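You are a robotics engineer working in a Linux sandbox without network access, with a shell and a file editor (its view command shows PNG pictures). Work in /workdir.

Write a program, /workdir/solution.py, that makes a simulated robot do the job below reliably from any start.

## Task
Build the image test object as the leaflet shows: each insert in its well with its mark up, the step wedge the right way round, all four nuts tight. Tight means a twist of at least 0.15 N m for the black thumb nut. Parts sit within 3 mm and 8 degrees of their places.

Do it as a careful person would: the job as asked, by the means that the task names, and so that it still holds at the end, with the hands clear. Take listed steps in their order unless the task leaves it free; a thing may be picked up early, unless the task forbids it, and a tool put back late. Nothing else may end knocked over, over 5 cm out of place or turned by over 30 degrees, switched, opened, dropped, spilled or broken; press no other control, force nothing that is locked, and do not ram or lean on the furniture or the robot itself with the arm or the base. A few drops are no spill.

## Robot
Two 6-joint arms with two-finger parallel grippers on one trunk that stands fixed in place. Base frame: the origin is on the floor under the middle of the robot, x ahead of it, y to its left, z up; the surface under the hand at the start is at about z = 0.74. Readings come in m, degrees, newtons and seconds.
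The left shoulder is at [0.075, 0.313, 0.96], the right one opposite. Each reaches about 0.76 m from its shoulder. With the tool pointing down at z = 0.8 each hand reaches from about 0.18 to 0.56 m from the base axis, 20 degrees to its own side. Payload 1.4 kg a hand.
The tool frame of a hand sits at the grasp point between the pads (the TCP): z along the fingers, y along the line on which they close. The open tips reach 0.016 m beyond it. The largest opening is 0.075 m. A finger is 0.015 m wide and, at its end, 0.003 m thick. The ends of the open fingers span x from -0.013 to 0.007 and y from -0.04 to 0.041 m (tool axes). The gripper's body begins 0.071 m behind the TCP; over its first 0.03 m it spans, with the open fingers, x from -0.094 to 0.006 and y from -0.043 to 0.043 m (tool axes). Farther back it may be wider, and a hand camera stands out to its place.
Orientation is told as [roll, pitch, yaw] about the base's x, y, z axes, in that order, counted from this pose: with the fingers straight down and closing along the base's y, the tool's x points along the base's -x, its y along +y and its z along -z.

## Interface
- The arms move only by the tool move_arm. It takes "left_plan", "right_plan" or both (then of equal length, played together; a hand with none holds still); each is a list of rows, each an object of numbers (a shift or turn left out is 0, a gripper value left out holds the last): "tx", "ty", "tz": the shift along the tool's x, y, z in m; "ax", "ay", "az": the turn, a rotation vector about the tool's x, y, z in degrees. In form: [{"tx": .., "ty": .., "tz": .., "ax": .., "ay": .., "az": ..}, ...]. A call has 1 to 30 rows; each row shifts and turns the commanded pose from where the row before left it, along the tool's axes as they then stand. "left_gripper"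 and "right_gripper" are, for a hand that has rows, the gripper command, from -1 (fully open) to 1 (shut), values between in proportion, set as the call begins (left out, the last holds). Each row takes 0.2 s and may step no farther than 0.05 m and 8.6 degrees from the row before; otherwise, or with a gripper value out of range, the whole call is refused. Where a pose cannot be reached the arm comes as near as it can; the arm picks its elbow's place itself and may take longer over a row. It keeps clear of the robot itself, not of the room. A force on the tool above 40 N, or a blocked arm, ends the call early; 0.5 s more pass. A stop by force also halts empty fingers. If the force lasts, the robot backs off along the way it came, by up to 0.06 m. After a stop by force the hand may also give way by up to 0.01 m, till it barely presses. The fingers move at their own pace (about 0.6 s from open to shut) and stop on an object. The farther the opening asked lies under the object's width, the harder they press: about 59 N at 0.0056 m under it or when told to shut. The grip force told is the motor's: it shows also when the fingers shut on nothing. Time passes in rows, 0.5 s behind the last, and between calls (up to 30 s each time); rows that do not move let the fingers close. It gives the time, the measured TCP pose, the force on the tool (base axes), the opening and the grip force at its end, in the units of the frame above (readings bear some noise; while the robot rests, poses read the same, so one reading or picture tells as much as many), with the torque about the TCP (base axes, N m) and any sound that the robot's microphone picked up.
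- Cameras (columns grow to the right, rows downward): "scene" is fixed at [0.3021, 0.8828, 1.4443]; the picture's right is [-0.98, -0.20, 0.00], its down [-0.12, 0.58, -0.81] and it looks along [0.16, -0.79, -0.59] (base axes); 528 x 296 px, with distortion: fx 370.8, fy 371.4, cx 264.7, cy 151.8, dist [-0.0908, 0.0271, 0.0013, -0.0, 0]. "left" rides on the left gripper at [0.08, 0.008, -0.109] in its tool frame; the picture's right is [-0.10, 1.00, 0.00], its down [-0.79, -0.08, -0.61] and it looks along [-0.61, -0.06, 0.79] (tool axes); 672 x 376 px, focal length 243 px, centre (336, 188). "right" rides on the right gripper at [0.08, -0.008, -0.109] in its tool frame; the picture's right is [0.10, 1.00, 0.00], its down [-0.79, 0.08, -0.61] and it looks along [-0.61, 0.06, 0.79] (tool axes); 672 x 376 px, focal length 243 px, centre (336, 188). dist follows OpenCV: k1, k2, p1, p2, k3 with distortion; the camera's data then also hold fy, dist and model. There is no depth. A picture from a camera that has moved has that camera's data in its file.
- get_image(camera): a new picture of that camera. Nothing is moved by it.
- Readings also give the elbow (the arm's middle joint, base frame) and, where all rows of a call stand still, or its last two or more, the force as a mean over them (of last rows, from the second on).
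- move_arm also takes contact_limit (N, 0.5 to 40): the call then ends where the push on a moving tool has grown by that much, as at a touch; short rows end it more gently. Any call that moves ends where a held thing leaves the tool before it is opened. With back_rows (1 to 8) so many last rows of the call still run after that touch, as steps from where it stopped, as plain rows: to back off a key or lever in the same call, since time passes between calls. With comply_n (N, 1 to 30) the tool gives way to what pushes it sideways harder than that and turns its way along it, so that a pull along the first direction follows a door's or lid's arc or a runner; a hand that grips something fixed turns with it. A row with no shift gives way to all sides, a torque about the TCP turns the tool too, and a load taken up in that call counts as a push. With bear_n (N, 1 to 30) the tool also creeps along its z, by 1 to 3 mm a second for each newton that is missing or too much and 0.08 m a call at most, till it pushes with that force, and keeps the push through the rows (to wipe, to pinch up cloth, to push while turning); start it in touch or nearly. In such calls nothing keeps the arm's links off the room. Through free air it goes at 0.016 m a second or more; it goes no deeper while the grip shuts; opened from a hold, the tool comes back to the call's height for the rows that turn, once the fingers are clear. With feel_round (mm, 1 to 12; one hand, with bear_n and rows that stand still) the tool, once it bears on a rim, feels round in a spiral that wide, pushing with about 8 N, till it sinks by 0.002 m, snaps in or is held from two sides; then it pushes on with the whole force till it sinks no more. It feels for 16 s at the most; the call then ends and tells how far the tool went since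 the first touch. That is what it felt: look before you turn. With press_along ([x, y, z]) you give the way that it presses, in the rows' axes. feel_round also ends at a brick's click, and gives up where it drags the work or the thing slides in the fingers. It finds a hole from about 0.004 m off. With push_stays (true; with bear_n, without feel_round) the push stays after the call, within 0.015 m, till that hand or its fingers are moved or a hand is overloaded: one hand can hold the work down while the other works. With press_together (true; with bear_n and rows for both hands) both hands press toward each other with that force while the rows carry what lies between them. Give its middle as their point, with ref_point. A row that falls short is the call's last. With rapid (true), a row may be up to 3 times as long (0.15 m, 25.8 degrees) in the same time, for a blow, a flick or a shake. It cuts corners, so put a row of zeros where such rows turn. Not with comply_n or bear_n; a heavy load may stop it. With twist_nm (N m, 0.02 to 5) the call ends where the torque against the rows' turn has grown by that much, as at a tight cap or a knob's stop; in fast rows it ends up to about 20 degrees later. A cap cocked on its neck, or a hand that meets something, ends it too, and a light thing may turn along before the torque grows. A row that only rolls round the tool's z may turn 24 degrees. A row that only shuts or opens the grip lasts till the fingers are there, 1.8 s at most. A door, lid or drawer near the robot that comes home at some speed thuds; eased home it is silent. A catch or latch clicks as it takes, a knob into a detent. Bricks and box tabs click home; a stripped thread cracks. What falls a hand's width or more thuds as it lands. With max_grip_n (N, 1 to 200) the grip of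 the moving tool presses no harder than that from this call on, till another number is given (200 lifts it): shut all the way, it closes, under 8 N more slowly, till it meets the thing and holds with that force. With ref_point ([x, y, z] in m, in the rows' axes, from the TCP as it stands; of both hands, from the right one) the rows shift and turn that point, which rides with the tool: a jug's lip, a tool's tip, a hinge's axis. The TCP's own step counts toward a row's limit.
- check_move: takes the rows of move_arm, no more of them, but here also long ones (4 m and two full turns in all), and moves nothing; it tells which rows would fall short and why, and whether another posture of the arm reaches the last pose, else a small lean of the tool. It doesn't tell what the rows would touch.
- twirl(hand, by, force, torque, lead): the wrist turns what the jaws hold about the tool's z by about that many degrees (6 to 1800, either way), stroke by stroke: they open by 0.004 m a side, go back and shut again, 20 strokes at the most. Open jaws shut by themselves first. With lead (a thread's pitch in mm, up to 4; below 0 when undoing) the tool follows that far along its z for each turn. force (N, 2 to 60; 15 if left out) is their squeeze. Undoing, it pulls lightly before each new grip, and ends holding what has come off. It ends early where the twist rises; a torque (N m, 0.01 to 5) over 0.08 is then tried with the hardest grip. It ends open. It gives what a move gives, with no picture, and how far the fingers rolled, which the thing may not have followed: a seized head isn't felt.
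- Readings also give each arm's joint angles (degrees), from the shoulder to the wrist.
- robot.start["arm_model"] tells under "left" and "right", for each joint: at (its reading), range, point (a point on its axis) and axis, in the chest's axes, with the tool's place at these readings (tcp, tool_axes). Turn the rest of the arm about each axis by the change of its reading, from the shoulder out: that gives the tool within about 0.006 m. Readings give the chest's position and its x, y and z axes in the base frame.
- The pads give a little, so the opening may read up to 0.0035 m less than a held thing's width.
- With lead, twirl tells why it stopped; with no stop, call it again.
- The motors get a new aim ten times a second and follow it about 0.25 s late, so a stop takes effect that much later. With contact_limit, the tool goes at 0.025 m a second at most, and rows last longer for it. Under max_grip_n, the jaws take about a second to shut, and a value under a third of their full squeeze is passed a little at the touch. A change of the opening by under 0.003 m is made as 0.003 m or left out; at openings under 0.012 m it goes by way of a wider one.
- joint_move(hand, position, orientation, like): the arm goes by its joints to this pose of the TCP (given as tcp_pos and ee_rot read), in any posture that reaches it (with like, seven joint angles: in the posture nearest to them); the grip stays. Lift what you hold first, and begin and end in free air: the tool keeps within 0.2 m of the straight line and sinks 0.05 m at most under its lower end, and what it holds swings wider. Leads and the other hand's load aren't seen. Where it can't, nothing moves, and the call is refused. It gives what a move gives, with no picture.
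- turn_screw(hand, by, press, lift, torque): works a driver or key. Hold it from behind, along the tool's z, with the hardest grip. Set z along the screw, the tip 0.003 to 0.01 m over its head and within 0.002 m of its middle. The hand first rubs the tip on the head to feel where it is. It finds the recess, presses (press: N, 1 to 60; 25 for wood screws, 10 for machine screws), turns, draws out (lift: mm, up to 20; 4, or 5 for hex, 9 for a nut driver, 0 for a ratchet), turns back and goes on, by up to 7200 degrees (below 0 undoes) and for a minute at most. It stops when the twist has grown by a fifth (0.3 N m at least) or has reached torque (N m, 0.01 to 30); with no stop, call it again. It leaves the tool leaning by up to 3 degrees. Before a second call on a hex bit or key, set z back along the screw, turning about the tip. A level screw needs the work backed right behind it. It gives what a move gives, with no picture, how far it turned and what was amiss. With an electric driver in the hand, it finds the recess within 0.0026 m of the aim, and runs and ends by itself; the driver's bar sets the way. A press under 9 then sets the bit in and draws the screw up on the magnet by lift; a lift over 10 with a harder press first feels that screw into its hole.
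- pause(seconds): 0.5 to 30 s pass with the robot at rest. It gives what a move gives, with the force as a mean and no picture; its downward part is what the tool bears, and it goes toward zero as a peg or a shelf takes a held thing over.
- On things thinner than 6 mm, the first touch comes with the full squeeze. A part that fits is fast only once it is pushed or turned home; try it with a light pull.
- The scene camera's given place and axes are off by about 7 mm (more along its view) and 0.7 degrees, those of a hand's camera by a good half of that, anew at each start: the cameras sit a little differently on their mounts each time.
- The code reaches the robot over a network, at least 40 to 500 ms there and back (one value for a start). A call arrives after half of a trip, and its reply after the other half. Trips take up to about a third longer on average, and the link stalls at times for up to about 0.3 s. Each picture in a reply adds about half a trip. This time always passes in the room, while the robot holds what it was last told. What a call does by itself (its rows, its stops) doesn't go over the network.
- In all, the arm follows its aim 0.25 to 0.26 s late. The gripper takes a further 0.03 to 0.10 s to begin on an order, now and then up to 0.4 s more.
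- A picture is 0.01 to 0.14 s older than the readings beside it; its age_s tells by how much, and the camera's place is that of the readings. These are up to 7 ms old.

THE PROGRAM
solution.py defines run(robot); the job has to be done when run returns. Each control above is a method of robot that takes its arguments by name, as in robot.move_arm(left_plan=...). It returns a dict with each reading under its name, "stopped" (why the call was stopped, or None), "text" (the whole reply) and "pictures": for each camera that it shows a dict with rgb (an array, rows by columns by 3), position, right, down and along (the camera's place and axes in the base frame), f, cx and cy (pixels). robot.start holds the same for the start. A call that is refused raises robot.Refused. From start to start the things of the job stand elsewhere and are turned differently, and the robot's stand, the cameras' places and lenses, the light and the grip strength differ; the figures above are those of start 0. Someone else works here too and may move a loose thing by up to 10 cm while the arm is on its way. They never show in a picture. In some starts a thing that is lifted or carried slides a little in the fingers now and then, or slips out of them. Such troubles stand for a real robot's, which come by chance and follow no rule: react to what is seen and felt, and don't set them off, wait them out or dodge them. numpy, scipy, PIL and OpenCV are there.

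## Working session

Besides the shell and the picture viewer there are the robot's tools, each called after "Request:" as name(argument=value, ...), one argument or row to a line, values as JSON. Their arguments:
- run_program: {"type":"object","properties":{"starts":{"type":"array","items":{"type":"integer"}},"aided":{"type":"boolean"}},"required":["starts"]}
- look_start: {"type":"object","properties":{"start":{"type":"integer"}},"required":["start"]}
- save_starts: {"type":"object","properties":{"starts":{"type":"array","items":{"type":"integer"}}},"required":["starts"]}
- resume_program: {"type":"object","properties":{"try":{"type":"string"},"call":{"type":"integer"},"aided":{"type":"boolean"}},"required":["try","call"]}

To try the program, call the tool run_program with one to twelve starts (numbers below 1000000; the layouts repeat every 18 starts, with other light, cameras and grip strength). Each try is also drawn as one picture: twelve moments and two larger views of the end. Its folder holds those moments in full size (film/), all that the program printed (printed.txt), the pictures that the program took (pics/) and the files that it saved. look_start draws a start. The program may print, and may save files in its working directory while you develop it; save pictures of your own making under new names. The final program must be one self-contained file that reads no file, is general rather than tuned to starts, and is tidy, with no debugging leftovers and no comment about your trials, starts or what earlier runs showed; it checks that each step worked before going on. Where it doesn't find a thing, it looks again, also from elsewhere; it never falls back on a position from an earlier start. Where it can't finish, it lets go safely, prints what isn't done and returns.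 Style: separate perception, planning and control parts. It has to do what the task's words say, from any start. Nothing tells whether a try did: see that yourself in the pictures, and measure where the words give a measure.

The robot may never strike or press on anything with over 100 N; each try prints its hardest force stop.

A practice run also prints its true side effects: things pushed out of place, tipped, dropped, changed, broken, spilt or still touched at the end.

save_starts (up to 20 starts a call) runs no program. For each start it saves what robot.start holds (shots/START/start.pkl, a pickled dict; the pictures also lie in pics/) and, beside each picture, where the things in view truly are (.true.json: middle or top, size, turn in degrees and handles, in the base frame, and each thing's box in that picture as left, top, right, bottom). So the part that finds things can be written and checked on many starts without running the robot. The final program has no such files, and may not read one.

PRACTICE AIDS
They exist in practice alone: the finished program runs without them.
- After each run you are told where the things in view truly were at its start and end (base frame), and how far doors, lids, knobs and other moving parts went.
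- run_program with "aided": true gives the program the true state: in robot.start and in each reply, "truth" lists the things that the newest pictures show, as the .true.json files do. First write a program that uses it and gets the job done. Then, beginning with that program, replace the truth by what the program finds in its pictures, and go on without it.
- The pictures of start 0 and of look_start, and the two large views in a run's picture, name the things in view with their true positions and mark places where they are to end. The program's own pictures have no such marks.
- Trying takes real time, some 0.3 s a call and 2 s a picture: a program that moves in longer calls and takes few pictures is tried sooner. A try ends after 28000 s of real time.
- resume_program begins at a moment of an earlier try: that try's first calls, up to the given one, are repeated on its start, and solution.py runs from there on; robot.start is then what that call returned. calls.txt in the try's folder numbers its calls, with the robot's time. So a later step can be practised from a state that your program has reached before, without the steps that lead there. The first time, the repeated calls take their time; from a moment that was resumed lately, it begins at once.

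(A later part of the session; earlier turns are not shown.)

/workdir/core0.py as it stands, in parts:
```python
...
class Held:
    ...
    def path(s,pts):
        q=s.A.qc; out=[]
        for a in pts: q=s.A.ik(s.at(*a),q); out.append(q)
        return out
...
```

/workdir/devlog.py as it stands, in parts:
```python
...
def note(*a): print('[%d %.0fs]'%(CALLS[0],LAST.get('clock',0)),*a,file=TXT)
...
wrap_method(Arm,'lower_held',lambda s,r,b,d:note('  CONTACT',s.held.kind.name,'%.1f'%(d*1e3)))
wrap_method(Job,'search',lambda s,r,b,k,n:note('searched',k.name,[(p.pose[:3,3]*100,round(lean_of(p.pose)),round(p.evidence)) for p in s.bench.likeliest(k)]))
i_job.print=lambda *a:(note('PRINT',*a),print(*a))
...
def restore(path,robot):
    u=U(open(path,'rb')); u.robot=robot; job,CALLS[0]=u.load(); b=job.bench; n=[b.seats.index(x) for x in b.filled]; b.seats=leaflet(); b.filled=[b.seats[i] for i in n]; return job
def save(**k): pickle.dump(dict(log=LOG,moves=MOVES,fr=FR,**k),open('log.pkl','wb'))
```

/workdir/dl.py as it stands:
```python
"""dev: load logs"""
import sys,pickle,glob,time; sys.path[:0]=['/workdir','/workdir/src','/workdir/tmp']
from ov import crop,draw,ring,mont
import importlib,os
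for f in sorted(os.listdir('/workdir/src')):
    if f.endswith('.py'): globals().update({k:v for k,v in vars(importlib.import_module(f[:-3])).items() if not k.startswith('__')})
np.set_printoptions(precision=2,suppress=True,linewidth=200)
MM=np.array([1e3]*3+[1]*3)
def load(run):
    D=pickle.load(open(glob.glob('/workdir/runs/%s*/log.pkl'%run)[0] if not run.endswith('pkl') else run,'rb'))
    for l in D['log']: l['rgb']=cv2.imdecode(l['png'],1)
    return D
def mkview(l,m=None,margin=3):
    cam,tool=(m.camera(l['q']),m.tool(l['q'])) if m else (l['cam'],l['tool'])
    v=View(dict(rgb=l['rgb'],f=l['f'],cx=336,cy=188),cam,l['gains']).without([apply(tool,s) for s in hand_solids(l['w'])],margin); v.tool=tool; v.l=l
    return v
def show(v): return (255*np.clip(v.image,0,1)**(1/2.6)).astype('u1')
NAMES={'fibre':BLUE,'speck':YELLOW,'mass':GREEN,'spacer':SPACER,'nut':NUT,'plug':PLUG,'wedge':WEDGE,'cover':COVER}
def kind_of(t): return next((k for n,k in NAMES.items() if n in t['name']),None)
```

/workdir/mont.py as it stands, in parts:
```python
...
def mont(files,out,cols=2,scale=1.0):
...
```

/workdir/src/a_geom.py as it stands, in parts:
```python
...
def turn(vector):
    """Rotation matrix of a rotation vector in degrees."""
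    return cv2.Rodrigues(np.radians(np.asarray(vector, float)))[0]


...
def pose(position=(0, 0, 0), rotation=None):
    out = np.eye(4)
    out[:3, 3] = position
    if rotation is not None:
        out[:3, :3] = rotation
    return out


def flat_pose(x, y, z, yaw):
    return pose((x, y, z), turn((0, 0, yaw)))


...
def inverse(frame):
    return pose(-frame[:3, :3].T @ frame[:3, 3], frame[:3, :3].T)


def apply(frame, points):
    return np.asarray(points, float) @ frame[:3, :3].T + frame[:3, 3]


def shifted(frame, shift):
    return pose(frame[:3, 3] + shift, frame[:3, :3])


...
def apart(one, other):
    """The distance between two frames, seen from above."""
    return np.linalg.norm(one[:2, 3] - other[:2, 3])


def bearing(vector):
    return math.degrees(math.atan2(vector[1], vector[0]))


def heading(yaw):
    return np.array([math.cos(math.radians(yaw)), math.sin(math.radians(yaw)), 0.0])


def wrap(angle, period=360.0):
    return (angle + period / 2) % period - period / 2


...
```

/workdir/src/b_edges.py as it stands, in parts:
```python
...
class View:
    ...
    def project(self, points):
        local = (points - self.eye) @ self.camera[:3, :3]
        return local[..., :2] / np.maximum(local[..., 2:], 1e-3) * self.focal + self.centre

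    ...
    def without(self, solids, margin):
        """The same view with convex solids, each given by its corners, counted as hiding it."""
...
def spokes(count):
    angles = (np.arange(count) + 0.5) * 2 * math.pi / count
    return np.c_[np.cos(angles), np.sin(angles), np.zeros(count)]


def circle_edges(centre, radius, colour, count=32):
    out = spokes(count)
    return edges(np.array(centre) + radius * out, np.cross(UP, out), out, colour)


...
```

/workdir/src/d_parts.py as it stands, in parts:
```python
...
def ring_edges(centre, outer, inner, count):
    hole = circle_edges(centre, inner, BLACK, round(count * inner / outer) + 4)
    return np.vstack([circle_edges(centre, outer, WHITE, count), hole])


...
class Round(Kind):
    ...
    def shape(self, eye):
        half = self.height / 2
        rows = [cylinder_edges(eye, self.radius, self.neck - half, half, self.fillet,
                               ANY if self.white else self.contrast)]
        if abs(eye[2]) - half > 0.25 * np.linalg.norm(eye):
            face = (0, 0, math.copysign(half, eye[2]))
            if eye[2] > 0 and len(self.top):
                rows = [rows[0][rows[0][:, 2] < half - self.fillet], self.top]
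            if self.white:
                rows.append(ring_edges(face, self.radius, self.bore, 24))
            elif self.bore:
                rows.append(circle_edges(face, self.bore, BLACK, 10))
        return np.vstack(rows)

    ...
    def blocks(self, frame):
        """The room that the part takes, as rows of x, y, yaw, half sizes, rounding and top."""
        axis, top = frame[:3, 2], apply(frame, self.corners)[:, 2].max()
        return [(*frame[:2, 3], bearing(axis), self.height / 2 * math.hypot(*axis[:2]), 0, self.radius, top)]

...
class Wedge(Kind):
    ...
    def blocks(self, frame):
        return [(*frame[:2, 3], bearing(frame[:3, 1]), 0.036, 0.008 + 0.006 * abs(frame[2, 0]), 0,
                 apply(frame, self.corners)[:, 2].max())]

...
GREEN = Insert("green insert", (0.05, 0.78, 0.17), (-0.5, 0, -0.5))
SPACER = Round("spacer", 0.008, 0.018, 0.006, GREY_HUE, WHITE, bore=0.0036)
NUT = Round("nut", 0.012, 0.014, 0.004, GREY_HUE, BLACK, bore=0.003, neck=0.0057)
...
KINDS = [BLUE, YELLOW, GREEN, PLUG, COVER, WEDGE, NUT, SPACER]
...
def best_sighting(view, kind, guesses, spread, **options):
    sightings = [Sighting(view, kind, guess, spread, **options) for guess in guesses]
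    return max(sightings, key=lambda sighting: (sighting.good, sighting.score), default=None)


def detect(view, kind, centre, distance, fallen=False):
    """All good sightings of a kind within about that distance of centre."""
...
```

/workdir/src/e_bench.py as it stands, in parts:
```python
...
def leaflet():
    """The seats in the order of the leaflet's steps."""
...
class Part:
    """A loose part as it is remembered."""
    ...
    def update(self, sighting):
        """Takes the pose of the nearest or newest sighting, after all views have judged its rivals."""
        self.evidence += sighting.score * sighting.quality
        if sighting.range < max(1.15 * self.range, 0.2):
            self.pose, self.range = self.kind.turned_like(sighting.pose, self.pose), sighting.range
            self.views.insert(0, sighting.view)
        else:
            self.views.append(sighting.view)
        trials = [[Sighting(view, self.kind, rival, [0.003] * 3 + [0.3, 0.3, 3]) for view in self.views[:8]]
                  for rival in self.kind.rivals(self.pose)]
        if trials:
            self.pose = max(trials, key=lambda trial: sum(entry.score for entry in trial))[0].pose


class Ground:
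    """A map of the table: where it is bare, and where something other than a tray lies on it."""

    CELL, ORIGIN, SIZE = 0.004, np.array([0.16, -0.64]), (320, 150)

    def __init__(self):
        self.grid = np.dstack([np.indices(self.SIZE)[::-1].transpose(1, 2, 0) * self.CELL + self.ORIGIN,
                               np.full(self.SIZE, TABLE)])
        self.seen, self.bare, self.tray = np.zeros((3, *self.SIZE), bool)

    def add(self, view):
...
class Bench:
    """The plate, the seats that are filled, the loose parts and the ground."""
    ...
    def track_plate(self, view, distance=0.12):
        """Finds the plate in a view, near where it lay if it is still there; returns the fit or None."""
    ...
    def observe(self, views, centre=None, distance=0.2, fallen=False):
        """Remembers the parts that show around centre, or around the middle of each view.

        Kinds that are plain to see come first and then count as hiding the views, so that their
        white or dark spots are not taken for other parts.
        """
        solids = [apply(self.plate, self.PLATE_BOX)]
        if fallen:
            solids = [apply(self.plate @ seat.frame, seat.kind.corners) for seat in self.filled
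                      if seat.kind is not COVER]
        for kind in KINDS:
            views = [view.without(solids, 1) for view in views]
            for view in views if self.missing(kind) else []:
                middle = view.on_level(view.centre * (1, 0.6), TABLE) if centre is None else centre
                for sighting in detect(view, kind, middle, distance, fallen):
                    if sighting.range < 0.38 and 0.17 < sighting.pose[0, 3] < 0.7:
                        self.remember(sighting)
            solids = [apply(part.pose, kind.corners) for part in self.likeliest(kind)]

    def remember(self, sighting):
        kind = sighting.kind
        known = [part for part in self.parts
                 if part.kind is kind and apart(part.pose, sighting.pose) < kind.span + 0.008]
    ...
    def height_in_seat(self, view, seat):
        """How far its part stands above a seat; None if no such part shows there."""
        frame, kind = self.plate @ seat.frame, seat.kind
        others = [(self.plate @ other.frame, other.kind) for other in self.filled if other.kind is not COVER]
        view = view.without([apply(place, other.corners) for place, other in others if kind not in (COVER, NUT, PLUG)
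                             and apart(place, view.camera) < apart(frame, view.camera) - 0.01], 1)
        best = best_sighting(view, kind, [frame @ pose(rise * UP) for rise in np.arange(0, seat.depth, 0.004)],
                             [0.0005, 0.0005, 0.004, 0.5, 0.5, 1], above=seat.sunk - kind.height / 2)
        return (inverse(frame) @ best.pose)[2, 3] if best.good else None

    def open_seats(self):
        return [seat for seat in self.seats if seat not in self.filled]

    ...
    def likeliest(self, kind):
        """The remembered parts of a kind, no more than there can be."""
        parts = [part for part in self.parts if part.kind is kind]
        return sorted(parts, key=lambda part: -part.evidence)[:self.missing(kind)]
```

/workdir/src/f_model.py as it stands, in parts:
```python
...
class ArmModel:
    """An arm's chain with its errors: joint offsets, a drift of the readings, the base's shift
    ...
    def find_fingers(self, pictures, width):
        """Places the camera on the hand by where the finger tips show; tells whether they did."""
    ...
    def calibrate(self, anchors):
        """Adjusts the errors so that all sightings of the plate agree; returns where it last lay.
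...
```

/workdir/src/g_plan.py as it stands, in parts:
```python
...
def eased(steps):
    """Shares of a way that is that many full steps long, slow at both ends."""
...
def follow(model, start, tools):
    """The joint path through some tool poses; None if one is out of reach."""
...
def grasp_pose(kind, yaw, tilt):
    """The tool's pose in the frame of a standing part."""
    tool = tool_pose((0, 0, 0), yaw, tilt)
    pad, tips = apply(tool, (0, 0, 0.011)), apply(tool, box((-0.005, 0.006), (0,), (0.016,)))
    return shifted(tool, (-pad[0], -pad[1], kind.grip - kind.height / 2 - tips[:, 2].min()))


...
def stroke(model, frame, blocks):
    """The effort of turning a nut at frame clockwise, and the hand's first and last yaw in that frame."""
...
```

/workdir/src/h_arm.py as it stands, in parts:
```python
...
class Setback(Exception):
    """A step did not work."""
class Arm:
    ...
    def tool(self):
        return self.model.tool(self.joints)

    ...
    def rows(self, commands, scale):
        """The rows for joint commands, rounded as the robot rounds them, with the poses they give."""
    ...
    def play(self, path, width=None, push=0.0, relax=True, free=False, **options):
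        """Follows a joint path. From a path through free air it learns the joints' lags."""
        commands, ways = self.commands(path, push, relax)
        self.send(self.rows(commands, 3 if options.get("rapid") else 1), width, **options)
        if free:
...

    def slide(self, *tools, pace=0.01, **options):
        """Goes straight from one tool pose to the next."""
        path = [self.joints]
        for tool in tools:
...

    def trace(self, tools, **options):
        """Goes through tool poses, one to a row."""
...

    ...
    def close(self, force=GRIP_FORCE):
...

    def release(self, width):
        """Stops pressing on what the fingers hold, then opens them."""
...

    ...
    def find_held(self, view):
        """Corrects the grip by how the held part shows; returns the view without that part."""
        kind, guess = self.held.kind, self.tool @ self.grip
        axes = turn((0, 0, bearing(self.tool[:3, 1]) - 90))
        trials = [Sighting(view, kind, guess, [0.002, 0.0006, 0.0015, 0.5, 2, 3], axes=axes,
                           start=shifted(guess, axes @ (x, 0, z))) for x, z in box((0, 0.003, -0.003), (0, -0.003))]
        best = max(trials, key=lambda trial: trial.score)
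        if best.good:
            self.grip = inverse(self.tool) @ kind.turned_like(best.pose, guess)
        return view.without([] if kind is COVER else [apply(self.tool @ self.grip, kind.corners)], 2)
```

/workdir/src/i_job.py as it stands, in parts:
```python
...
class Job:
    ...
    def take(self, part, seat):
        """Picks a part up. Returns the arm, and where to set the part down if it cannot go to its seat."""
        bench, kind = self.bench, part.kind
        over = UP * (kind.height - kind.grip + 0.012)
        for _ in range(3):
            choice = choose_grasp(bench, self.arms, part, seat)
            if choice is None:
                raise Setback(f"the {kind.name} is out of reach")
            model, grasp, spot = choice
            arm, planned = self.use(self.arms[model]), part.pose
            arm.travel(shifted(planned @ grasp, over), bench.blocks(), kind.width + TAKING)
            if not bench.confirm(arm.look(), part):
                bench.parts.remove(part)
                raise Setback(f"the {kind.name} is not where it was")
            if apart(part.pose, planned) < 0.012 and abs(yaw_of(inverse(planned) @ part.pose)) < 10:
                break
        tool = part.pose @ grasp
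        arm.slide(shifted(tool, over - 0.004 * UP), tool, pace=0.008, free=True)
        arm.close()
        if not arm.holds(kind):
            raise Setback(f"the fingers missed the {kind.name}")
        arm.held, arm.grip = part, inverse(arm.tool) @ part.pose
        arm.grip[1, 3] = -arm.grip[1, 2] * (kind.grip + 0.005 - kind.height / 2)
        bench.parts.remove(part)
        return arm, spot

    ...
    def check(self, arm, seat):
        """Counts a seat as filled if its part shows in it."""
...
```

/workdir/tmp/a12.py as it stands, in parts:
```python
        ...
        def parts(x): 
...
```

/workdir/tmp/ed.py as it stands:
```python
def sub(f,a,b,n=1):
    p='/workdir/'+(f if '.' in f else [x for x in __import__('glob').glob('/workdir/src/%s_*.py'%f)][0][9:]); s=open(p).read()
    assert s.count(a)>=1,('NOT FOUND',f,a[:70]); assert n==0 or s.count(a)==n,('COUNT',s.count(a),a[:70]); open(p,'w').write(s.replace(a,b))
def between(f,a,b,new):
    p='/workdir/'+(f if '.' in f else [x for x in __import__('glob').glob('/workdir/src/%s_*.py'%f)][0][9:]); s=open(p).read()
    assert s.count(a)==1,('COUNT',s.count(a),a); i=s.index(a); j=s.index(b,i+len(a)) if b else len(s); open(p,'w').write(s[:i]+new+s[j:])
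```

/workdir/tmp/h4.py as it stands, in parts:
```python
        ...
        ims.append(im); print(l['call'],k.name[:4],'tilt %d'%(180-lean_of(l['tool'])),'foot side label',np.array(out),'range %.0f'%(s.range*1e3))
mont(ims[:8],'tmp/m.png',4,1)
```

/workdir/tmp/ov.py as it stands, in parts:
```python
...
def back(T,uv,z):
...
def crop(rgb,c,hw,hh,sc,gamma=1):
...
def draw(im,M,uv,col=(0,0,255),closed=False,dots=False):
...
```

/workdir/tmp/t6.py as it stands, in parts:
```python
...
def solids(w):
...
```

```bash
cd /workdir; cat > tmp/b6.py <<'E'
from dl import *
# survey candidates: per-view (quality,colour) lists for true and false parts
import e_bench
up=Part.update
def upd(s,g): s.hist=getattr(s,'hist',[])+[(g.quality,g.colour,g.share,g.range)]; up(s,g)
Part.update=upd
for run in sys.argv[1:]:
    D=load(run); B=Bench(); M={h:ArmModel(D['start'],h) for h in ('left','right')}; anchors={}; T={}
    LL=[l for l in D['log'] if 'moves' not in D or 'get_bearings' in l['tag'] or 'survey' in l['tag'] or (l['tag']=='look_at<tour' and l['call']<48)]
    for h,m in M.items():
        L=[l for l in LL if l['h']==h]
        m.find_fingers([D['start']['pictures'][h],dict(rgb=L[0]['rgb'],f=L[0]['f'],cx=336,cy=188)],L[0]['w'])
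        for l in L[:5]:
            v=mkview(l,m); f=B.track_plate(v,.2)
            if f: m.sightings.append((l['q'],inverse(v.camera)@f.pose,f.deviation,0)); B.plate=m.calibrate(anchors)
        anchors={0:B.plate}
    B.observe([mkview(l,M[l['h']]) for l in LL])
    for l in LL:
        for t in l['truth']: T[t['name'],tuple(t['centre'])]=t
    print(run)
    for k in KINDS:
        tr=[];fa=[]
        for p in B.parts:
            if p.kind is not k: continue
            d=min([np.linalg.norm(p.pose[:3,3]-t['centre']) for t in T.values() if kind_of(t) is k],default=1)
            e=sum(c*(1.5*q-.5)*q for q,c,s,r in p.hist)
            if d<.035: tr.append('%.1f/%d'%(e,len(p.hist)))
            else: fa.append('%.1f/%d(%.2f,%.2f)'%(e,len(p.hist),*p.pose[:2,3]))
        print('  ',k.name[:6],*tr,'  FALSE' if fa else '',*fa)
E
./r b6 018 014_start12 014_start4 014_start5 014_start7
```

```text
018
   blue i 4.2/5 2.3/3 2.0/3 
   yellow 2.5/6 1.7/3 1.7/4 
   green  4.5/6 1.3/2 2.3/3 
   red pl 1.3/2 
   cover 4.3/6 
   step w 5.9/8   FALSE 0.5/2(0.69,0.02) 0.2/1(0.49,-0.31)
   nut   FALSE 2.1/4(0.50,-0.28) 1.8/3(0.55,-0.28) 1.2/3(0.65,-0.28) 0.8/2(0.60,-0.28) 0.2/1(0.62,0.35)
   spacer 3.0/5 1.7/3 0.7/1 1.1/2 Traceback (most recent call last):
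  File "<string>", line 1, in <module>
    import sys; sys.path.insert(0,'/workdir'); sys.argv=sys.argv[1:]; exec(open('tmp/'+sys.argv[0]+'.py').read())
                                                                      ~~~~^^^^^^^^^^^^^^^^^^^^^^^^^^^^^^^^^^^^^^^
  File "<string>", line 12, in <module>
IndexError: list index out of range
```

```bash
cd /workdir; ./r b6 014_start4 014_start5 014_start7 015 2>&1 | tail -40
```

```text
Traceback (most recent call last):
  File "<string>", line 1, in <module>
    import sys; sys.path.insert(0,'/workdir'); sys.argv=sys.argv[1:]; exec(open('tmp/'+sys.argv[0]+'.py').read())
                                                                      ~~~~^^^^^^^^^^^^^^^^^^^^^^^^^^^^^^^^^^^^^^^
  File "<string>", line 12, in <module>
IndexError: list index out of range
```

```bash
cd /workdir; python3 -c "
from dl import *
for r in ('014_start4','015','016_start0','016_start9'):
    D=load(r); print(D.keys(),[l['h'][0] for l in D['log']].count('l'),len(D['log']))"; ./r b6 016_start0 016_start9 2>&1 | tail -20
```

```text
dict_keys(['log', 'moves', 'errors', 'start']) 10 18
dict_keys(['log', 'errors', 'start']) 4 21
dict_keys(['log', 'errors', 'start']) 0 37
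dict_keys(['log', 'errors', 'start']) 0 37
Traceback (most recent call last):
  File "<string>", line 1, in <module>
    import sys; sys.path.insert(0,'/workdir'); sys.argv=sys.argv[1:]; exec(open('tmp/'+sys.argv[0]+'.py').read())
                                                                      ~~~~^^^^^^^^^^^^^^^^^^^^^^^^^^^^^^^^^^^^^^^
  File "<string>", line 12, in <module>
IndexError: list index out of range
```

```bash
cd /workdir; sed -i "s/if 'moves' not in D or/if 'fr' not in D and run!='018' or/" tmp/b6.py; ./r b6 014_start12 014_start4 014_start5 014_start7 2>&1 | tail -40
```

```text
014_start12
   blue i 4.0/5 1.8/2 2.2/3 
   yellow 2.7/6 1.2/2 1.5/3 
   green  4.2/5 0.8/1 2.3/3 
   red pl 0.4/2 
   cover 5.6/8 
   step w 4.3/6   FALSE 0.2/1(0.51,0.27)
   nut 0.8/1 1.7/3 1.9/3   FALSE 0.2/1(0.58,0.29) 3.0/4(0.51,-0.23)
   spacer 4.4/6 1.9/3 2.0/3 1.2/2 
014_start4
   blue i 1.5/3 0.8/1 2.1/3 
   yellow 3.1/6 1.0/2 0.9/2 
   green  3.3/5 1.3/2 0.8/1 
   red pl 1.3/2 
   cover 5.3/7 
   step w 2.7/6   FALSE 0.2/1(0.70,0.08)
   nut   FALSE 3.4/5(0.49,-0.19) 2.0/4(0.64,-0.21) 1.4/3(0.59,-0.20) 1.8/3(0.54,-0.20)
   spacer 2.0/4 1.5/3 0.5/1   FALSE 0.6/1(0.44,0.45)
014_start5
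   blue i 4.0/5 3.1/4 3.0/4 
   yellow 2.5/6 1.4/4 1.4/3 
   green  3.6/5 2.8/4 3.0/4 
   red pl 0.4/1 
   cover 4.5/6   FALSE 0.2/1(0.37,-0.23)
   step w 5.1/8   FALSE 0.3/1(0.69,0.13)
   nut   FALSE 0.8/1(0.49,-0.34) 1.9/3(0.59,-0.34) 1.5/2(0.54,-0.34) 0.6/1(0.64,-0.34)
   spacer 4.6/8 2.6/4 2.4/4   FALSE 1.9/3(0.44,0.31)
014_start7
   blue i 2.2/3 3.6/4 2.0/3 
   yellow 3.7/6 2.2/4 0.9/2 
   green  5.0/6 2.2/3 3.2/4 
   red pl 
   cover 4.6/7 
   step w 3.6/4 
   nut   FALSE 0.2/1(0.63,0.26) 0.8/1(0.54,-0.39) 0.5/1(0.59,-0.39) 0.6/1(0.65,-0.39) 0.5/1(0.49,-0.39)
   spacer 3.7/6 1.7/3 2.4/4   FALSE 1.7/3(0.45,0.25)
```

```bash
cd /workdir/tmp; python3 - <<'E'
from ed import *
sub('e',"        self.evidence += sighting.score * sighting.quality\n","        self.evidence += sighting.colour * sighting.quality * (1.5 * sighting.quality - 0.5)\n")
sub('e','''

class Ground:''','''
    def doubt(self):
        """From now on it takes two good sightings for the part to count."""
        self.evidence, self.range, self.views = -0.6, math.inf, []


class Ground:''')
sub('e',"parts = [part for part in self.parts if part.kind is kind]","parts = [part for part in self.parts if part.kind is kind and part.evidence > 0.3]")
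sub('e','''            solids = [apply(part.pose, kind.corners) for part in self.likeliest(kind)]
''','''            solids = [apply(part.pose, kind.corners) for part in self.likeliest(kind)]
            for part in self.parts:
                if part.kind is kind and part.evidence > 0.3 and part not in self.likeliest(kind):
                    part.doubt()
''')
sub('i','''                raise Setback(f"the {kind.name} is out of reach")''','''                part.doubt()
                raise Setback(f"the {kind.name} is out of reach")''')
sub('i','''                bench.parts.remove(part)
                raise Setback(f"the {kind.name} is not where it was")''','''                part.evidence = 0
                raise Setback(f"the {kind.name} is not where it was")''')
sub('devlog.py',"round(p.evidence))","round(p.evidence,1))")
sub('devlog.py',"; return job","""
    for p in b.parts:
        if p.evidence>12 or C_OLD[0]: p.evidence/=50
    return job
C_OLD=[0]""")
E
cd ..; python3 - <<'E'
import sys; sys.path.insert(0,'tmp')
from ed import *
between('devlog.py',"    for p in b.parts:\n        if p.evidence>12","    return job","""    if max([p.evidence for p in b.parts],default=0)>20:
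        for p in b.parts: p.evidence/=50
        for k in KINDS:
            for p in [p for p in b.parts if p.kind is k and p not in b.likeliest(k)]: p.doubt()
""")
E
```

```text
(no output)
```

Request:
resume_program(
  try="021_start0",
  call=187,
  aided=true,
)

```text
start 0: the program ran to its end; ended at 593 s after 104 calls; force stops 0; side effects: none; picture: runs/023_start0/film.png
truly, at the start (base frame, m): pink insert plate middle [0.534, 0.039, 0.766], turned 111.0 degrees; blue fibre insert middle [0.545, 0.29, 0.758], turned -90.0 degrees; yellow speck insert middle [0.649, 0.356, 0.758], turned -90.0 degrees; green mass insert middle [0.597, 0.224, 0.758], turned -90.0 degrees; green mass insert middle [0.649, 0.29, 0.758], turned -90.0 degrees; blue fibre insert middle [0.597, 0.356, 0.758], turned -90.0 degrees; yellow speck insert middle [0.545, 0.224, 0.758], turned -90.0 degrees; yellow speck insert middle [0.597, 0.29, 0.758], turned -90.0 degrees; green mass insert middle [0.545, 0.356, 0.758], turned -90.0 degrees; blue fibre insert middle [0.649, 0.224, 0.758], turned -90.0 degrees; step wedge middle [0.441, 0.254, 0.758], turned 0.0 degrees; clear cover plate middle [0.545, -0.176, 0.753], turned 0.0 degrees; red contrast plug middle [0.282, -0.231, 0.751], turned 0.0 degrees; white spacer middle [0.493, 0.356, 0.753], turned -90.0 degrees; white spacer middle [0.493, 0.29, 0.753], turned -90.0 degrees; white spacer middle [0.493, 0.224, 0.753], turned -90.0 degrees
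truly, at the end (base frame, m): pink insert plate middle [0.355, -0.005, 0.766], turned 101.0 degrees; blue fibre insert middle [0.328, -0.066, 0.764], turned 99.0 degrees; yellow speck insert middle [0.404, -0.052, 0.764], turned -114.0 degrees; green mass insert middle [0.314, 0.009, 0.764], turned -168.0 degrees; green mass insert middle [0.396, -0.014, 0.764], turned -168.0 degrees; blue fibre insert middle [0.388, 0.023, 0.764], turned -78.0 degrees; yellow speck insert middle [0.321, -0.028, 0.764], turned -114.0 degrees; yellow speck insert middle [0.351, 0.016, 0.764], turned 174.0 degrees; green mass insert middle [0.366, -0.059, 0.764], turned 119.0 degrees; blue fibre insert middle [0.358, -0.021, 0.764], turned -79.0 degrees; step wedge middle [0.344, 0.053, 0.764], turned 101.0 degrees; clear cover plate middle [0.355, -0.005, 0.788], turned 101.0 degrees; red contrast plug middle [0.282, -0.231, 0.751], turned 0.0 degrees; white spacer middle [0.391, 0.089, 0.77], turned -131.0 degrees; white spacer middle [0.285, 0.068, 0.77], turned -150.0 degrees; white spacer middle [0.426, -0.079, 0.77], turned 140.0 degrees
Trying again: the step wedge is not where it was.
```

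```bash
cd /workdir; ./lg 023 "CONTACT|height|held|sink|Setback|Error|confirm|grasp|STOP|SOUND|search|PRINT|close"
```

```text
== /workdir/runs/023_start0/dev.txt
[187 0s] grasp step wedge [43. 27.4 75.7] ('L', 0, False)
[189 381s] confirm step wedge False d [0. 0. 0. 0. 0. 0.] err [-28.3 44.8 -1.]
[189 381s] PRINT Trying again: the step wedge is not where it was.
[194 390s] searched step wedge [(array([44.7, 24.8, 75.6]), 0, np.float64(0.8))]
[194 390s] grasp step wedge [44.7 24.8 75.6] ('L', 0, False)
[196 396s] confirm step wedge True d [-0.9 -0.9 0.4 0.3 0.1 -0.1] err [-11.5 18.4 -1.3]
[198 401s] close w15.7 28.9
[200 407s] held q1.00 c1.00 s0.39 d [0. 0. 0. 0. 0. 0.]
[202 412s] move slide<sink<put 8 miss [0.5 0. 1.6 0. -0. 0.1] w15.7 z776.5
[206 416s] height -0.4 q0.96 c1.00 s1.00 true [-0.2 -0.3 0. 0.]
[206 416s] grasp spacer [48.2 24.4 75.2] ('L', 0, False)
[208 421s] confirm spacer True d [-1.2 -2.2 0.6 0. -0.1 0.] err [-12.2 17.6 -0.2]
[210 426s] close w14.1 27.9
[213 433s] held q0.68 c0.99 s0.46 d [0.3 0.1 -0.4 0.1 -0.8 -0.]
[215 438s] move slide<sink<put 7 miss [0.2 -0.1 2.6 0.1 0.1 0.1] w14.1 z802.8
[216 440s] move slide<sink<put 5 miss [-0.5 0.5 4.5 0.1 -0. 0.] w14.1 z782.7
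[220 444s] height -0.1 q0.68 c0.95 s1.00 true [-0.2 -1.6 1. -0.]
[220 444s] grasp spacer [48.2 31.1 75.3] ('L', 0, False)
[223 453s] confirm spacer True d [-1.3 -1.4 -0.4 0.1 -0.1 -0.] err [-12.7 19.2 -0.2]
[225 457s] close w15.0 27.0
[227 462s] held q0.59 c0.96 s0.47 d [-0.1 -0.1 -1.1 -0. -0.7 -0.]
[229 466s] move slide<sink<put 7 miss [1.2 -1.7 13.6 -0.2 -0.2 -0.1] w15.0 z812.3
[229 466s] CONTACT spacer 0.6
[231 474s] move trace<sink<put 30 miss [-3.3 -1.1 8.4 -0. 0.6 0.1] w15.0 z812.7
[233 476s] held q0.45 c0.96 s0.47 d [0. 0. 0. 0. 0. 0.]
[235 481s] move slide<sink<put 7 miss [-0.1 0.3 -0.6 0.2 0.1 -0.2] w15.0 z798.3
[236 483s] move slide<sink<put 4 miss [-0.2 0.2 6. -0. 0.1 0.] w15.0 z782.8
[240 487s] height 0.9 q0.61 c0.90 s1.00 true [-1.2 -0.2 1. -0.]
[240 487s] grasp spacer [42.9 37.5 75.3] ('L', 0, False)
[242 493s] confirm spacer True d [0.2 -0.9 -0.2 0.2 -0.1 0.] err [-12.2 18.4 0.1]
[244 497s] close w15.0 28.8
[246 503s] held q0.53 c0.97 s0.47 d [0. 0. 0. 0. 0. 0.]
[248 508s] move slide<sink<put 8 miss [-0.4 1. 0.4 0.2 0.1 0.1] w15.0 z801.9
[249 510s] move slide<sink<put 5 miss [-0.8 -0.8 3.9 -0.2 -0.2 -0.1] w15.0 z783.4
[253 514s] height -1.0 q0.56 c0.70 s1.00 true [-0.4 -0.5 1. 0.]
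[253 514s] grasp spacer [48. 37.5 75.4] ('L', 0, False)
[255 521s] confirm spacer True d [-0. -1. -0.6 0.1 -0.1 0.] err [-12.8 18.5 0.1]
[257 525s] close w15.0 26.9
[259 530s] held q0.60 c0.96 s0.45 d [0.2 -0.2 -1.1 -0.2 -1.4 0.]
[261 535s] move slide<sink<put 7 miss [-0.5 -0.1 0.2 0.1 0.2 0.1] w15.0 z798.9
[262 537s] move slide<sink<put 5 miss [-0.4 -0.1 5.8 -0. 0.2 -0.] w15.0 z782.5
[266 541s] height 0.3 q0.66 c0.87 s1.00 true [-0.6 0.7 1. -0.]
[266 541s] grasp cover [54.1 -16.1 75.4] ('R', 0, False)
[280 572s] confirm cover True d [2.6 5. 0.5 0.3 -0.2 0.2] err [-1.5 20.3 1.6]
[282 576s] close w34.9 28.6
[284 582s] held q0.74 c1.00 s0.60 d [-0.3 -0.2 0. -0.3 -0.1 -0.1]
[286 588s] move slide<sink<put 7 miss [1. 0.3 1.1 0.2 -0.2 0.1] w34.9 z804.0
[287 589s] move slide<sink<put 2 miss [-0.6 -0.1 3.7 0.1 0.1 -0.1] w34.9 z802.6
[291 593s] height -0.5 q0.70 c1.00 s0.67 true [0. 0. 0.5 0.]
```

```bash
cd /workdir; cat > tmp/v2.py <<'E'
from dl import *
# v2 RUN hw,hh,sc calls: edge agreement of the held part / seated part / part to take
D=load(sys.argv[1]); ims=[]; K={k.name:k for k in KINDS}; hw,hh,sc=map(float,sys.argv[2].split(',')); S=leaflet()
for l in D['log']:
    if str(l['call']) not in sys.argv[3:]: continue
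    v=mkview(l); ax=turn((0,0,bearing(l['tool'][:3,1])-90))
    if l['held']: k=K[l['held']]; P=l['tool']@l['grip']; sp=[.002,.0006,.0015,.5,2,3]
    elif 'check' in l['tag']: s=S[l['filled'][-1]]; k=s.kind; P=l['fit']@s.frame; sp=[.0005,.0005,.004,.5,.5,1]
    else:
        s=min([s for k in KINDS for s in detect(v,k,l['tool'][:3,3],.04,True)],key=lambda s:apart(s.pose,l['tool']),default=None); k,P=(s.kind,s.pose) if s else (None,l['tool']); sp=[.003,.003,.001,.3,.3,3]
    im,M=crop(show(v),v.project(P[:3,3]),hw,hh,sc); t=''
    if k:
        f=Fit([v],k.shape,P,sp,axes=ax); m=f.matches[0]; uv=v.project(apply(f.pose,m.local)); t='q%.2f'%f.quality
        if len(uv): draw(im,M,uv[f.agree>.5],(0,255,0),dots=True); draw(im,M,uv[f.agree<=.5],(0,0,255),dots=True)
    cv2.putText(im,'%d %s'%(l['call'],t),(3,14),0,.5,(255,255,255)); ims.append(im)
mont(ims,'tmp/m.png',max(1,int(1500//(2*hw*sc))),1)
E
./r v2 023 26,28,7 208 213 227 233 246 220 253 266
```

```text
(no output)
```

View /workdir/tmp/m.png

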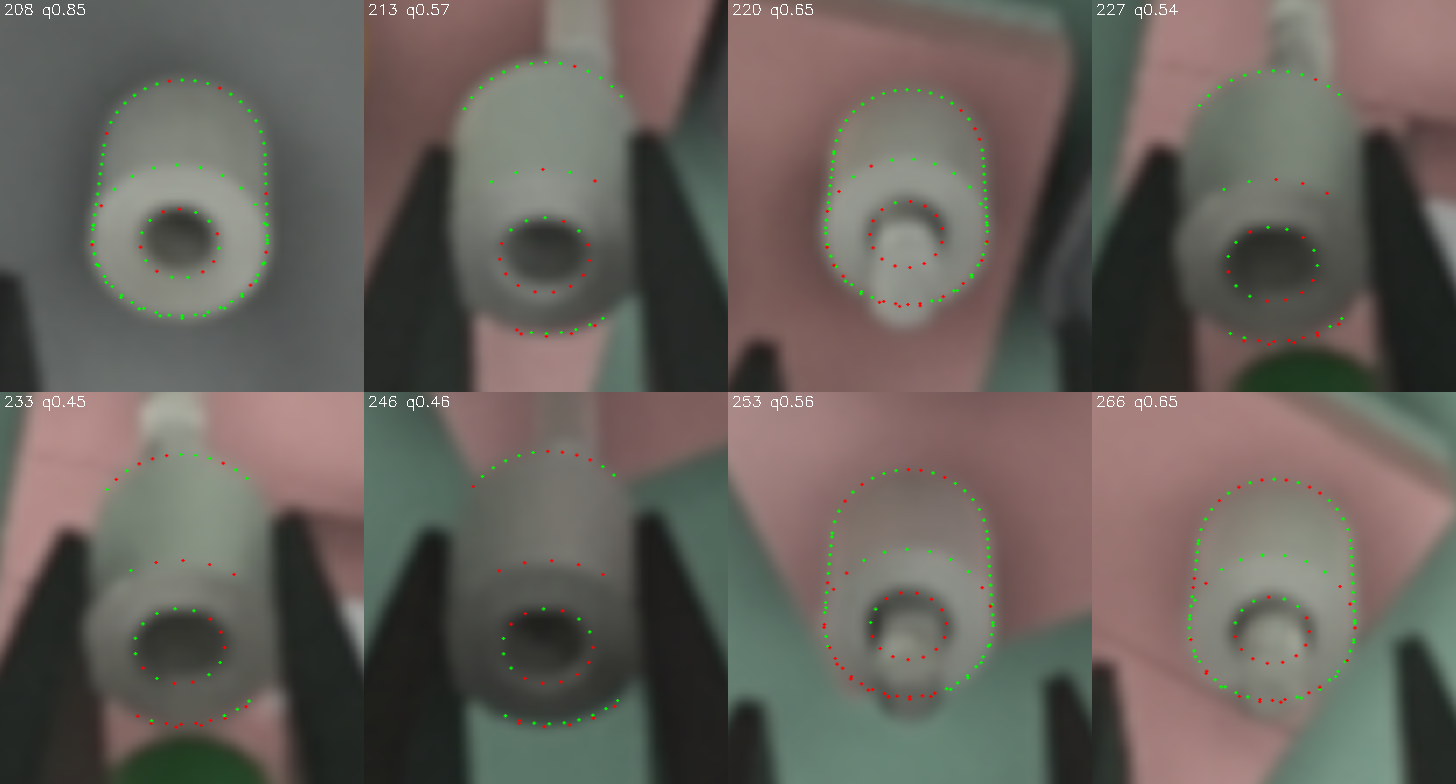

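```bash
cd /workdir/tmp; python3 - <<'E'
from ed import *
sub('d','''                rows.append(ring_edges(face, self.radius, self.bore, 24))
            elif self.bore:
''','''                rows.append(circle_edges(face, self.radius, ANY, 24)[spokes(24) @ eye > self.radius])
            if self.bore:
''')
sub('d','''rows.append(circle_edges(face, self.bore, BLACK, 10))''','''rows.append(circle_edges(face, self.bore, BLACK, 12))''')
sub('d','WHITE, bore=0.0036)','WHITE, bore=0.0034)')
sub('h','''        if best.good:
            self.grip''','''        if best.quality > 0.5:
            self.grip''')
between('e','        others = [(self.plate @ other.frame','        best = best_sighting(view, kind, [frame @','''        solids = [apply(self.plate @ other.frame, other.kind.corners) for other in self.filled
                  if other.frame[2, 3] > seat.frame[2, 3] - 0.008 and other.kind is not COVER
                  and apart(self.plate @ other.frame, view.camera) < apart(frame, view.camera) - 0.01]
        if kind is SPACER:
            solids.append(apply(frame, box((-0.003, 0.003), (-0.003, 0.003), (0.009, 0.022))))
        view = view.without(solids, 1)
''')
sub('e','''[2, 3] if best.good else None''','''[2, 3] if best.quality > 0.55 and best.colour > 0.5 else None''')
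E
cat > x1.py <<'E'
b=job.bench; seat=b.open_seats()[0]
part=min(b.likeliest(NUT),key=lambda p:apart(p.pose,b.plate))
arm,spot=job.take(part,seat); assert spot is None
def screw(arm,seat,tool):
    frame=b.plate@seat.frame; _,first,last=stroke(arm.model,frame,b.blocks()); note('stroke',first,last)
    def st(t): note(t,'rise %.1f'%((arm.tool[2,3]-tool()[2,3])*1e3),'yaw %.1f'%wrap(bearing((inverse(frame)@arm.tool)[:3,1])-90-last),'xy',(apply(inverse(frame),apply(arm.tool,(0,0,.011)))[:2])*1e3,'w%.1f'%(arm.width*1e3),arm.reply[arm.hand+'_gripper_force'],arm.reply[arm.hand+'_wrist_torque'])
    arm.slide(tool(seat.depth+.001),tool(seat.depth-.007),pace=.004); st('down')
    arm.trace([shifted(tool(seat.depth-.007),.004*np.sin(np.pi*s)*heading(1080*s)) for s in np.linspace(0,1,20)]); st('spiral')
    def roll(t,a,n): return [frame@flat_pose(0,0,0,a*s)@inverse(frame)@t for s in eased(n)]
    arm.trace(roll(tool(seat.depth-.007),last-first,(first-last)/20),rapid=True); st('first')
    t=arm.tool; arm.slide(shifted(t,.012*UP),pace=.006); st('pull'); arm.slide(t); st('back')
    arm.held=None
    g=lambda yaw: frame@pose(.0005*UP)@grasp_pose(NUT,yaw,0)
    for k in range(16):
        arm.play([arm.joints]+follow(arm.model,arm.joints,[g(last+(first-last)*s) for s in eased((first-last)/24)]),width=.040,rapid=True,relax=False); st('  open')
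        arm.close(15); st('  closed')
        try: arm.trace([g(first+(last-first)*s) for s in eased((first-last)/20)],rapid=True,relax=False,twist_nm=.3); st('turn%d'%k)
        except Setback as e:
            st('STOP%d'%k); note(arm.reply['text'][:300]); n=getattr(arm,'n',0)+1; arm.n=n
            if n==2: break
    arm.release(.04); arm.slide(shifted(arm.tool,.03*UP)); job.check(arm,seat); return True
job.screw=screw; job.put(arm,seat)
E
cd ..; grep CHECK runs/023*/dev.txt | tail -1;  echo '{"run":"023","ck":17,"script":"x1"}' > tmp/cfg.json
```

```text
[291 593s] CHECKPOINT 17 call 291 cpu 10
```

Request:
resume_program(
  try="023_start0",
  call=291,
  aided=true,
)

```text
start 0: the program ran to its end; ended at 725 s after 50 calls; force stops 0; side effects: none; picture: runs/024_start0/film.png
truly, at the start (base frame, m): pink insert plate middle [0.534, 0.039, 0.766], turned 111.0 degrees; blue fibre insert middle [0.545, 0.29, 0.758], turned -90.0 degrees; yellow speck insert middle [0.649, 0.356, 0.758], turned -90.0 degrees; green mass insert middle [0.597, 0.224, 0.758], turned -90.0 degrees; green mass insert middle [0.649, 0.29, 0.758], turned -90.0 degrees; blue fibre insert middle [0.597, 0.356, 0.758], turned -90.0 degrees; yellow speck insert middle [0.545, 0.224, 0.758], turned -90.0 degrees; yellow speck insert middle [0.597, 0.29, 0.758], turned -90.0 degrees; green mass insert middle [0.545, 0.356, 0.758], turned -90.0 degrees; blue fibre insert middle [0.649, 0.224, 0.758], turned -90.0 degrees; step wedge middle [0.441, 0.254, 0.758], turned 0.0 degrees; clear cover plate middle [0.545, -0.176, 0.753], turned 0.0 degrees; red contrast plug middle [0.282, -0.231, 0.751], turned 0.0 degrees; white spacer middle [0.493, 0.356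, 0.753], turned -90.0 degrees; white spacer middle [0.493, 0.29, 0.753], turned -90.0 degrees; white spacer middle [0.493, 0.224, 0.753], turned -90.0 degrees
truly, at the end (base frame, m): pink insert plate middle [0.355, -0.005, 0.766], turned 101.0 degrees; blue fibre insert middle [0.328, -0.066, 0.764], turned 99.0 degrees; yellow speck insert middle [0.404, -0.051, 0.764], turned -114.0 degrees; green mass insert middle [0.314, 0.009, 0.764], turned -168.0 degrees; green mass insert middle [0.396, -0.014, 0.764], turned -168.0 degrees; blue fibre insert middle [0.388, 0.023, 0.764], turned -78.0 degrees; yellow speck insert middle [0.321, -0.028, 0.764], turned -114.0 degrees; yellow speck insert middle [0.351, 0.016, 0.764], turned 174.0 degrees; green mass insert middle [0.366, -0.059, 0.764], turned 119.0 degrees; blue fibre insert middle [0.358, -0.021, 0.764], turned -79.0 degrees; step wedge middle [0.344, 0.053, 0.764], turned 101.0 degrees; clear cover plate middle [0.355, -0.006, 0.788], turned 101.0 degrees; red contrast plug middle [0.282, -0.231, 0.751], turned 0.0 degrees; white spacer middle [0.391, 0.089, 0.77], turned -132.0 degrees; white spacer middle [0.285, 0.068, 0.77], turned -150.0 degrees; white spacer middle [0.425, -0.08, 0.77], turned 140.0 degrees
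```

```bash
cd /workdir; ./lg 024 | grep -v "move \|close w" | head -90
```

```text
== /workdir/runs/024_start0/dev.txt
[291 0s] grasp nut [48.6 -27.2 75.4] ('R', 0, False)
[293 598s] confirm nut True d [-0.3 4.7 -2.7 -0. -0. 0.] err None
[298 610s] held q0.89 c0.96 s0.55 d [1.1 -0.3 -1.7 -0. 0. 0.]
[298 610s] plate find_plate<put n168 q0.79 d[1.1 -1.1 -1.1 0.3 -0.8 -0.1] err[-8.8 15.5 -1.5 0.2 -0.3 1.]
[299 613s] stroke 39.59191425135519 -176.4080857486448
[300 615s] down rise 8.8 yaw -143.9 xy [0.6 0.2] w22.7 29.1 [-0.13, 0.11, -0.02]
[301 620s] spiral rise 8.4 yaw -144.0 xy [0.4 -0.1] w22.7 28.4 [-0.08, 0.01, 0.02]
[302 624s] first rise 6.8 yaw 0.7 xy [1. -0.] w22.7 28.4 [-0.14, 0.2, -0.02]
[303 626s] pull rise 9.2 yaw 0.7 xy [1.6 1.9] w22.7 28.2 [0.12, -0.05, 0.04]
[304 627s] back rise 8.1 yaw 0.7 xy [1.5 0.6] w22.7 27.9 [-0.03, 0.08, 0.03]
[305 630s] open rise 2.6 yaw -144.2 xy [0.9 -1.4] w39.7 0.1 [0.04, 0.06, -0.03]
[306 632s] closed rise 3.0 yaw -144.4 xy [-1.8 -0.6] w22.1 11.5 [-0.04, 0.0, -0.02]
[307 636s] turn0 rise 2.5 yaw 0.5 xy [1. 0.3] w22.1 11.5 [-0.13, 0.18, 0.02]
[308 639s] open rise 3.2 yaw -144.3 xy [0.7 -1.8] w40.0 0.0 [0.0, 0.03, -0.06]
[309 641s] closed rise 3.3 yaw -144.4 xy [-0.3 -0.2] w22.7 15.1 [-0.1, 0.11, -0.04]
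[310 644s] turn1 rise 2.7 yaw 0.5 xy [1.5 0.4] w22.4 14.1 [-0.01, 0.13, 0.07]
[311 647s] open rise 3.2 yaw -144.1 xy [0.8 -0.5] w39.4 0.0 [0.04, 0.02, 0.0]
[312 649s] closed rise 3.5 yaw -144.2 xy [-0.4 -0.6] w23.4 9.6 [-0.11, 0.12, -0.04]
[313 653s] turn2 rise 2.5 yaw 0.6 xy [1.8 -0.] w23.4 10.4 [0.04, 0.06, 0.06]
[314 656s] open rise 2.3 yaw -144.1 xy [1. -1.4] w40.3 0.0 [0.01, -0.03, -0.03]
[315 658s] closed rise 2.5 yaw -144.2 xy [-0.3 -0.7] w23.0 15.4 [-0.11, 0.14, 0.02]
[316 661s] turn3 rise 2.1 yaw 0.6 xy [0.1 -1.4] w23.0 15.0 [-0.08, -0.06, 0.03]
[317 664s] open rise 2.2 yaw -144.3 xy [0.1 -1.9] w40.0 0.0 [0.0, -0.01, 0.0]
[318 666s] closed rise 1.7 yaw -144.2 xy [0.1 -0.9] w22.4 14.7 [-0.04, 0.02, -0.03]
[319 670s] turn4 rise 1.1 yaw 0.6 xy [2.1 -1.5] w21.8 11.7 [-0.1, 0.06, 0.04]
[320 673s] open rise 3.1 yaw -144.1 xy [0.5 -1.3] w40.0 0.1 [-0.02, 0.06, 0.0]
[321 675s] closed rise 3.3 yaw -144.1 xy [-0.5 -1.8] w22.7 15.5 [0.04, 0.03, -0.01]
[322 678s] turn5 rise 2.7 yaw 0.5 xy [2.6 -1.2] w22.4 14.6 [-0.08, 0.02, 0.04]
[323 681s] open rise 2.7 yaw -144.1 xy [0.6 -1.6] w40.3 0.0 [-0.08, 0.03, -0.07]
[324 683s] closed rise 2.6 yaw -144.0 xy [0.3 -1.] w23.0 14.3 [0.0, -0.01, 0.01]
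[325 686s] turn6 rise 2.3 yaw 0.8 xy [1.6 -0.7] w23.0 14.4 [0.01, -0.05, 0.07]
[326 690s] open rise 2.2 yaw -144.4 xy [0.4 -1.2] w40.0 0.0 [0.0, 0.03, -0.05]
[327 691s] closed rise 2.4 yaw -144.0 xy [0.5 -0.9] w23.0 15.0 [-0.12, 0.05, -0.03]
[328 695s] turn7 rise 2.1 yaw 0.6 xy [1.6 -0.9] w23.0 15.7 [-0.03, -0.1, 0.03]
[329 698s] open rise 3.1 yaw -144.4 xy [0.1 -0.9] w40.0 0.0 [-0.05, 0.0, -0.03]
[330 700s] closed rise 2.8 yaw -144.3 xy [-0. -1.1] w22.4 15.2 [0.01, -0.04, 0.03]
[331 703s] turn8 rise 2.4 yaw 0.3 xy [0.9 -0.9] w21.8 11.1 [-0.06, 0.11, 0.02]
[332 706s] open rise 3.3 yaw -144.1 xy [0.8 -1.1] w40.0 0.1 [-0.04, 0.07, -0.05]
[333 709s] closed rise 3.3 yaw -144.1 xy [-0.1 -1.4] w22.4 15.3 [0.04, 0.09, -0.03]
[334 712s] STOPPED stopped in row 7 (right hand): the torque grew by the amount asked; the commanded pose is now the measured one
[334 712s] STOP9 rise 2.3 yaw 130.8 xy [1.2 -1.9] w22.7 13.8 [-0.05, -0.1, -0.03]
[334 712s] clock: 711.6
left_tcp_pos: [0.3474, 0.4341, 0.9685]
left_ee_rot: [0.1, -5.4, 24.9]
left_contact_force: [-0.2, -0.7, -0.4]
left_wrist_torque: [0.03, 0.0, -0.01]
left_grip_width: 0.023
left_gripper_force: 0.1
left_joint angles: [-25.0, 14.6, 0.0, 90.0, 70.1, 90.1, -0.1]
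left_elbow: [0.1379, 0.336, 1.2
[335 716s] open rise 2.6 yaw -143.8 xy [-0.6 -1.] w39.7 0.0 [-0.07, -0.04, -0.01]
[336 718s] closed rise 2.7 yaw -143.7 xy [-0.3 -1.5] w23.0 15.3 [0.04, -0.04, 0.02]
[337 721s] STOPPED stopped in row 8 (right hand): the held thing left the tool; the commanded pose is now the measured one
[337 721s] STOP10 rise 3.4 yaw 90.7 xy [3. -17.5] w4.2 0.1 [0.02, -0.01, -0.06]
[337 721s] clock: 720.7
left_tcp_pos: [0.3474, 0.434, 0.9685]
left_ee_rot: [0.1, -5.3, 24.9]
left_contact_force: [0.0, -0.2, 0.1]
left_wrist_torque: [0.01, -0.01, -0.01]
left_grip_width: 0.023
left_gripper_force: 0.0
left_joint angles: [-25.0, 14.6, 0.0, 90.0, 70.1, 90.1, -0.1]
left_elbow: [0.1378, 0.3359, 1.2
[341 725s] plate check<put n205 q0.66 d[-0.5 0.1 -0.6 -0.1 0.4 0.4] err[-9.3 15.7 -2.1 0.1 0.1 1.4]
[341 725s] height 1.1 q0.75 c0.68 s1.00 true 
```

```bash
cd /workdir; ./r v2 024 150,100,2.4 293 298 341; python3 -c "
from dl import *
D=load('024'); print([[t for t in l['truth'] if 'nut' in t['name']] for l in D['log']])"
```

```text
[[], [], []]
```

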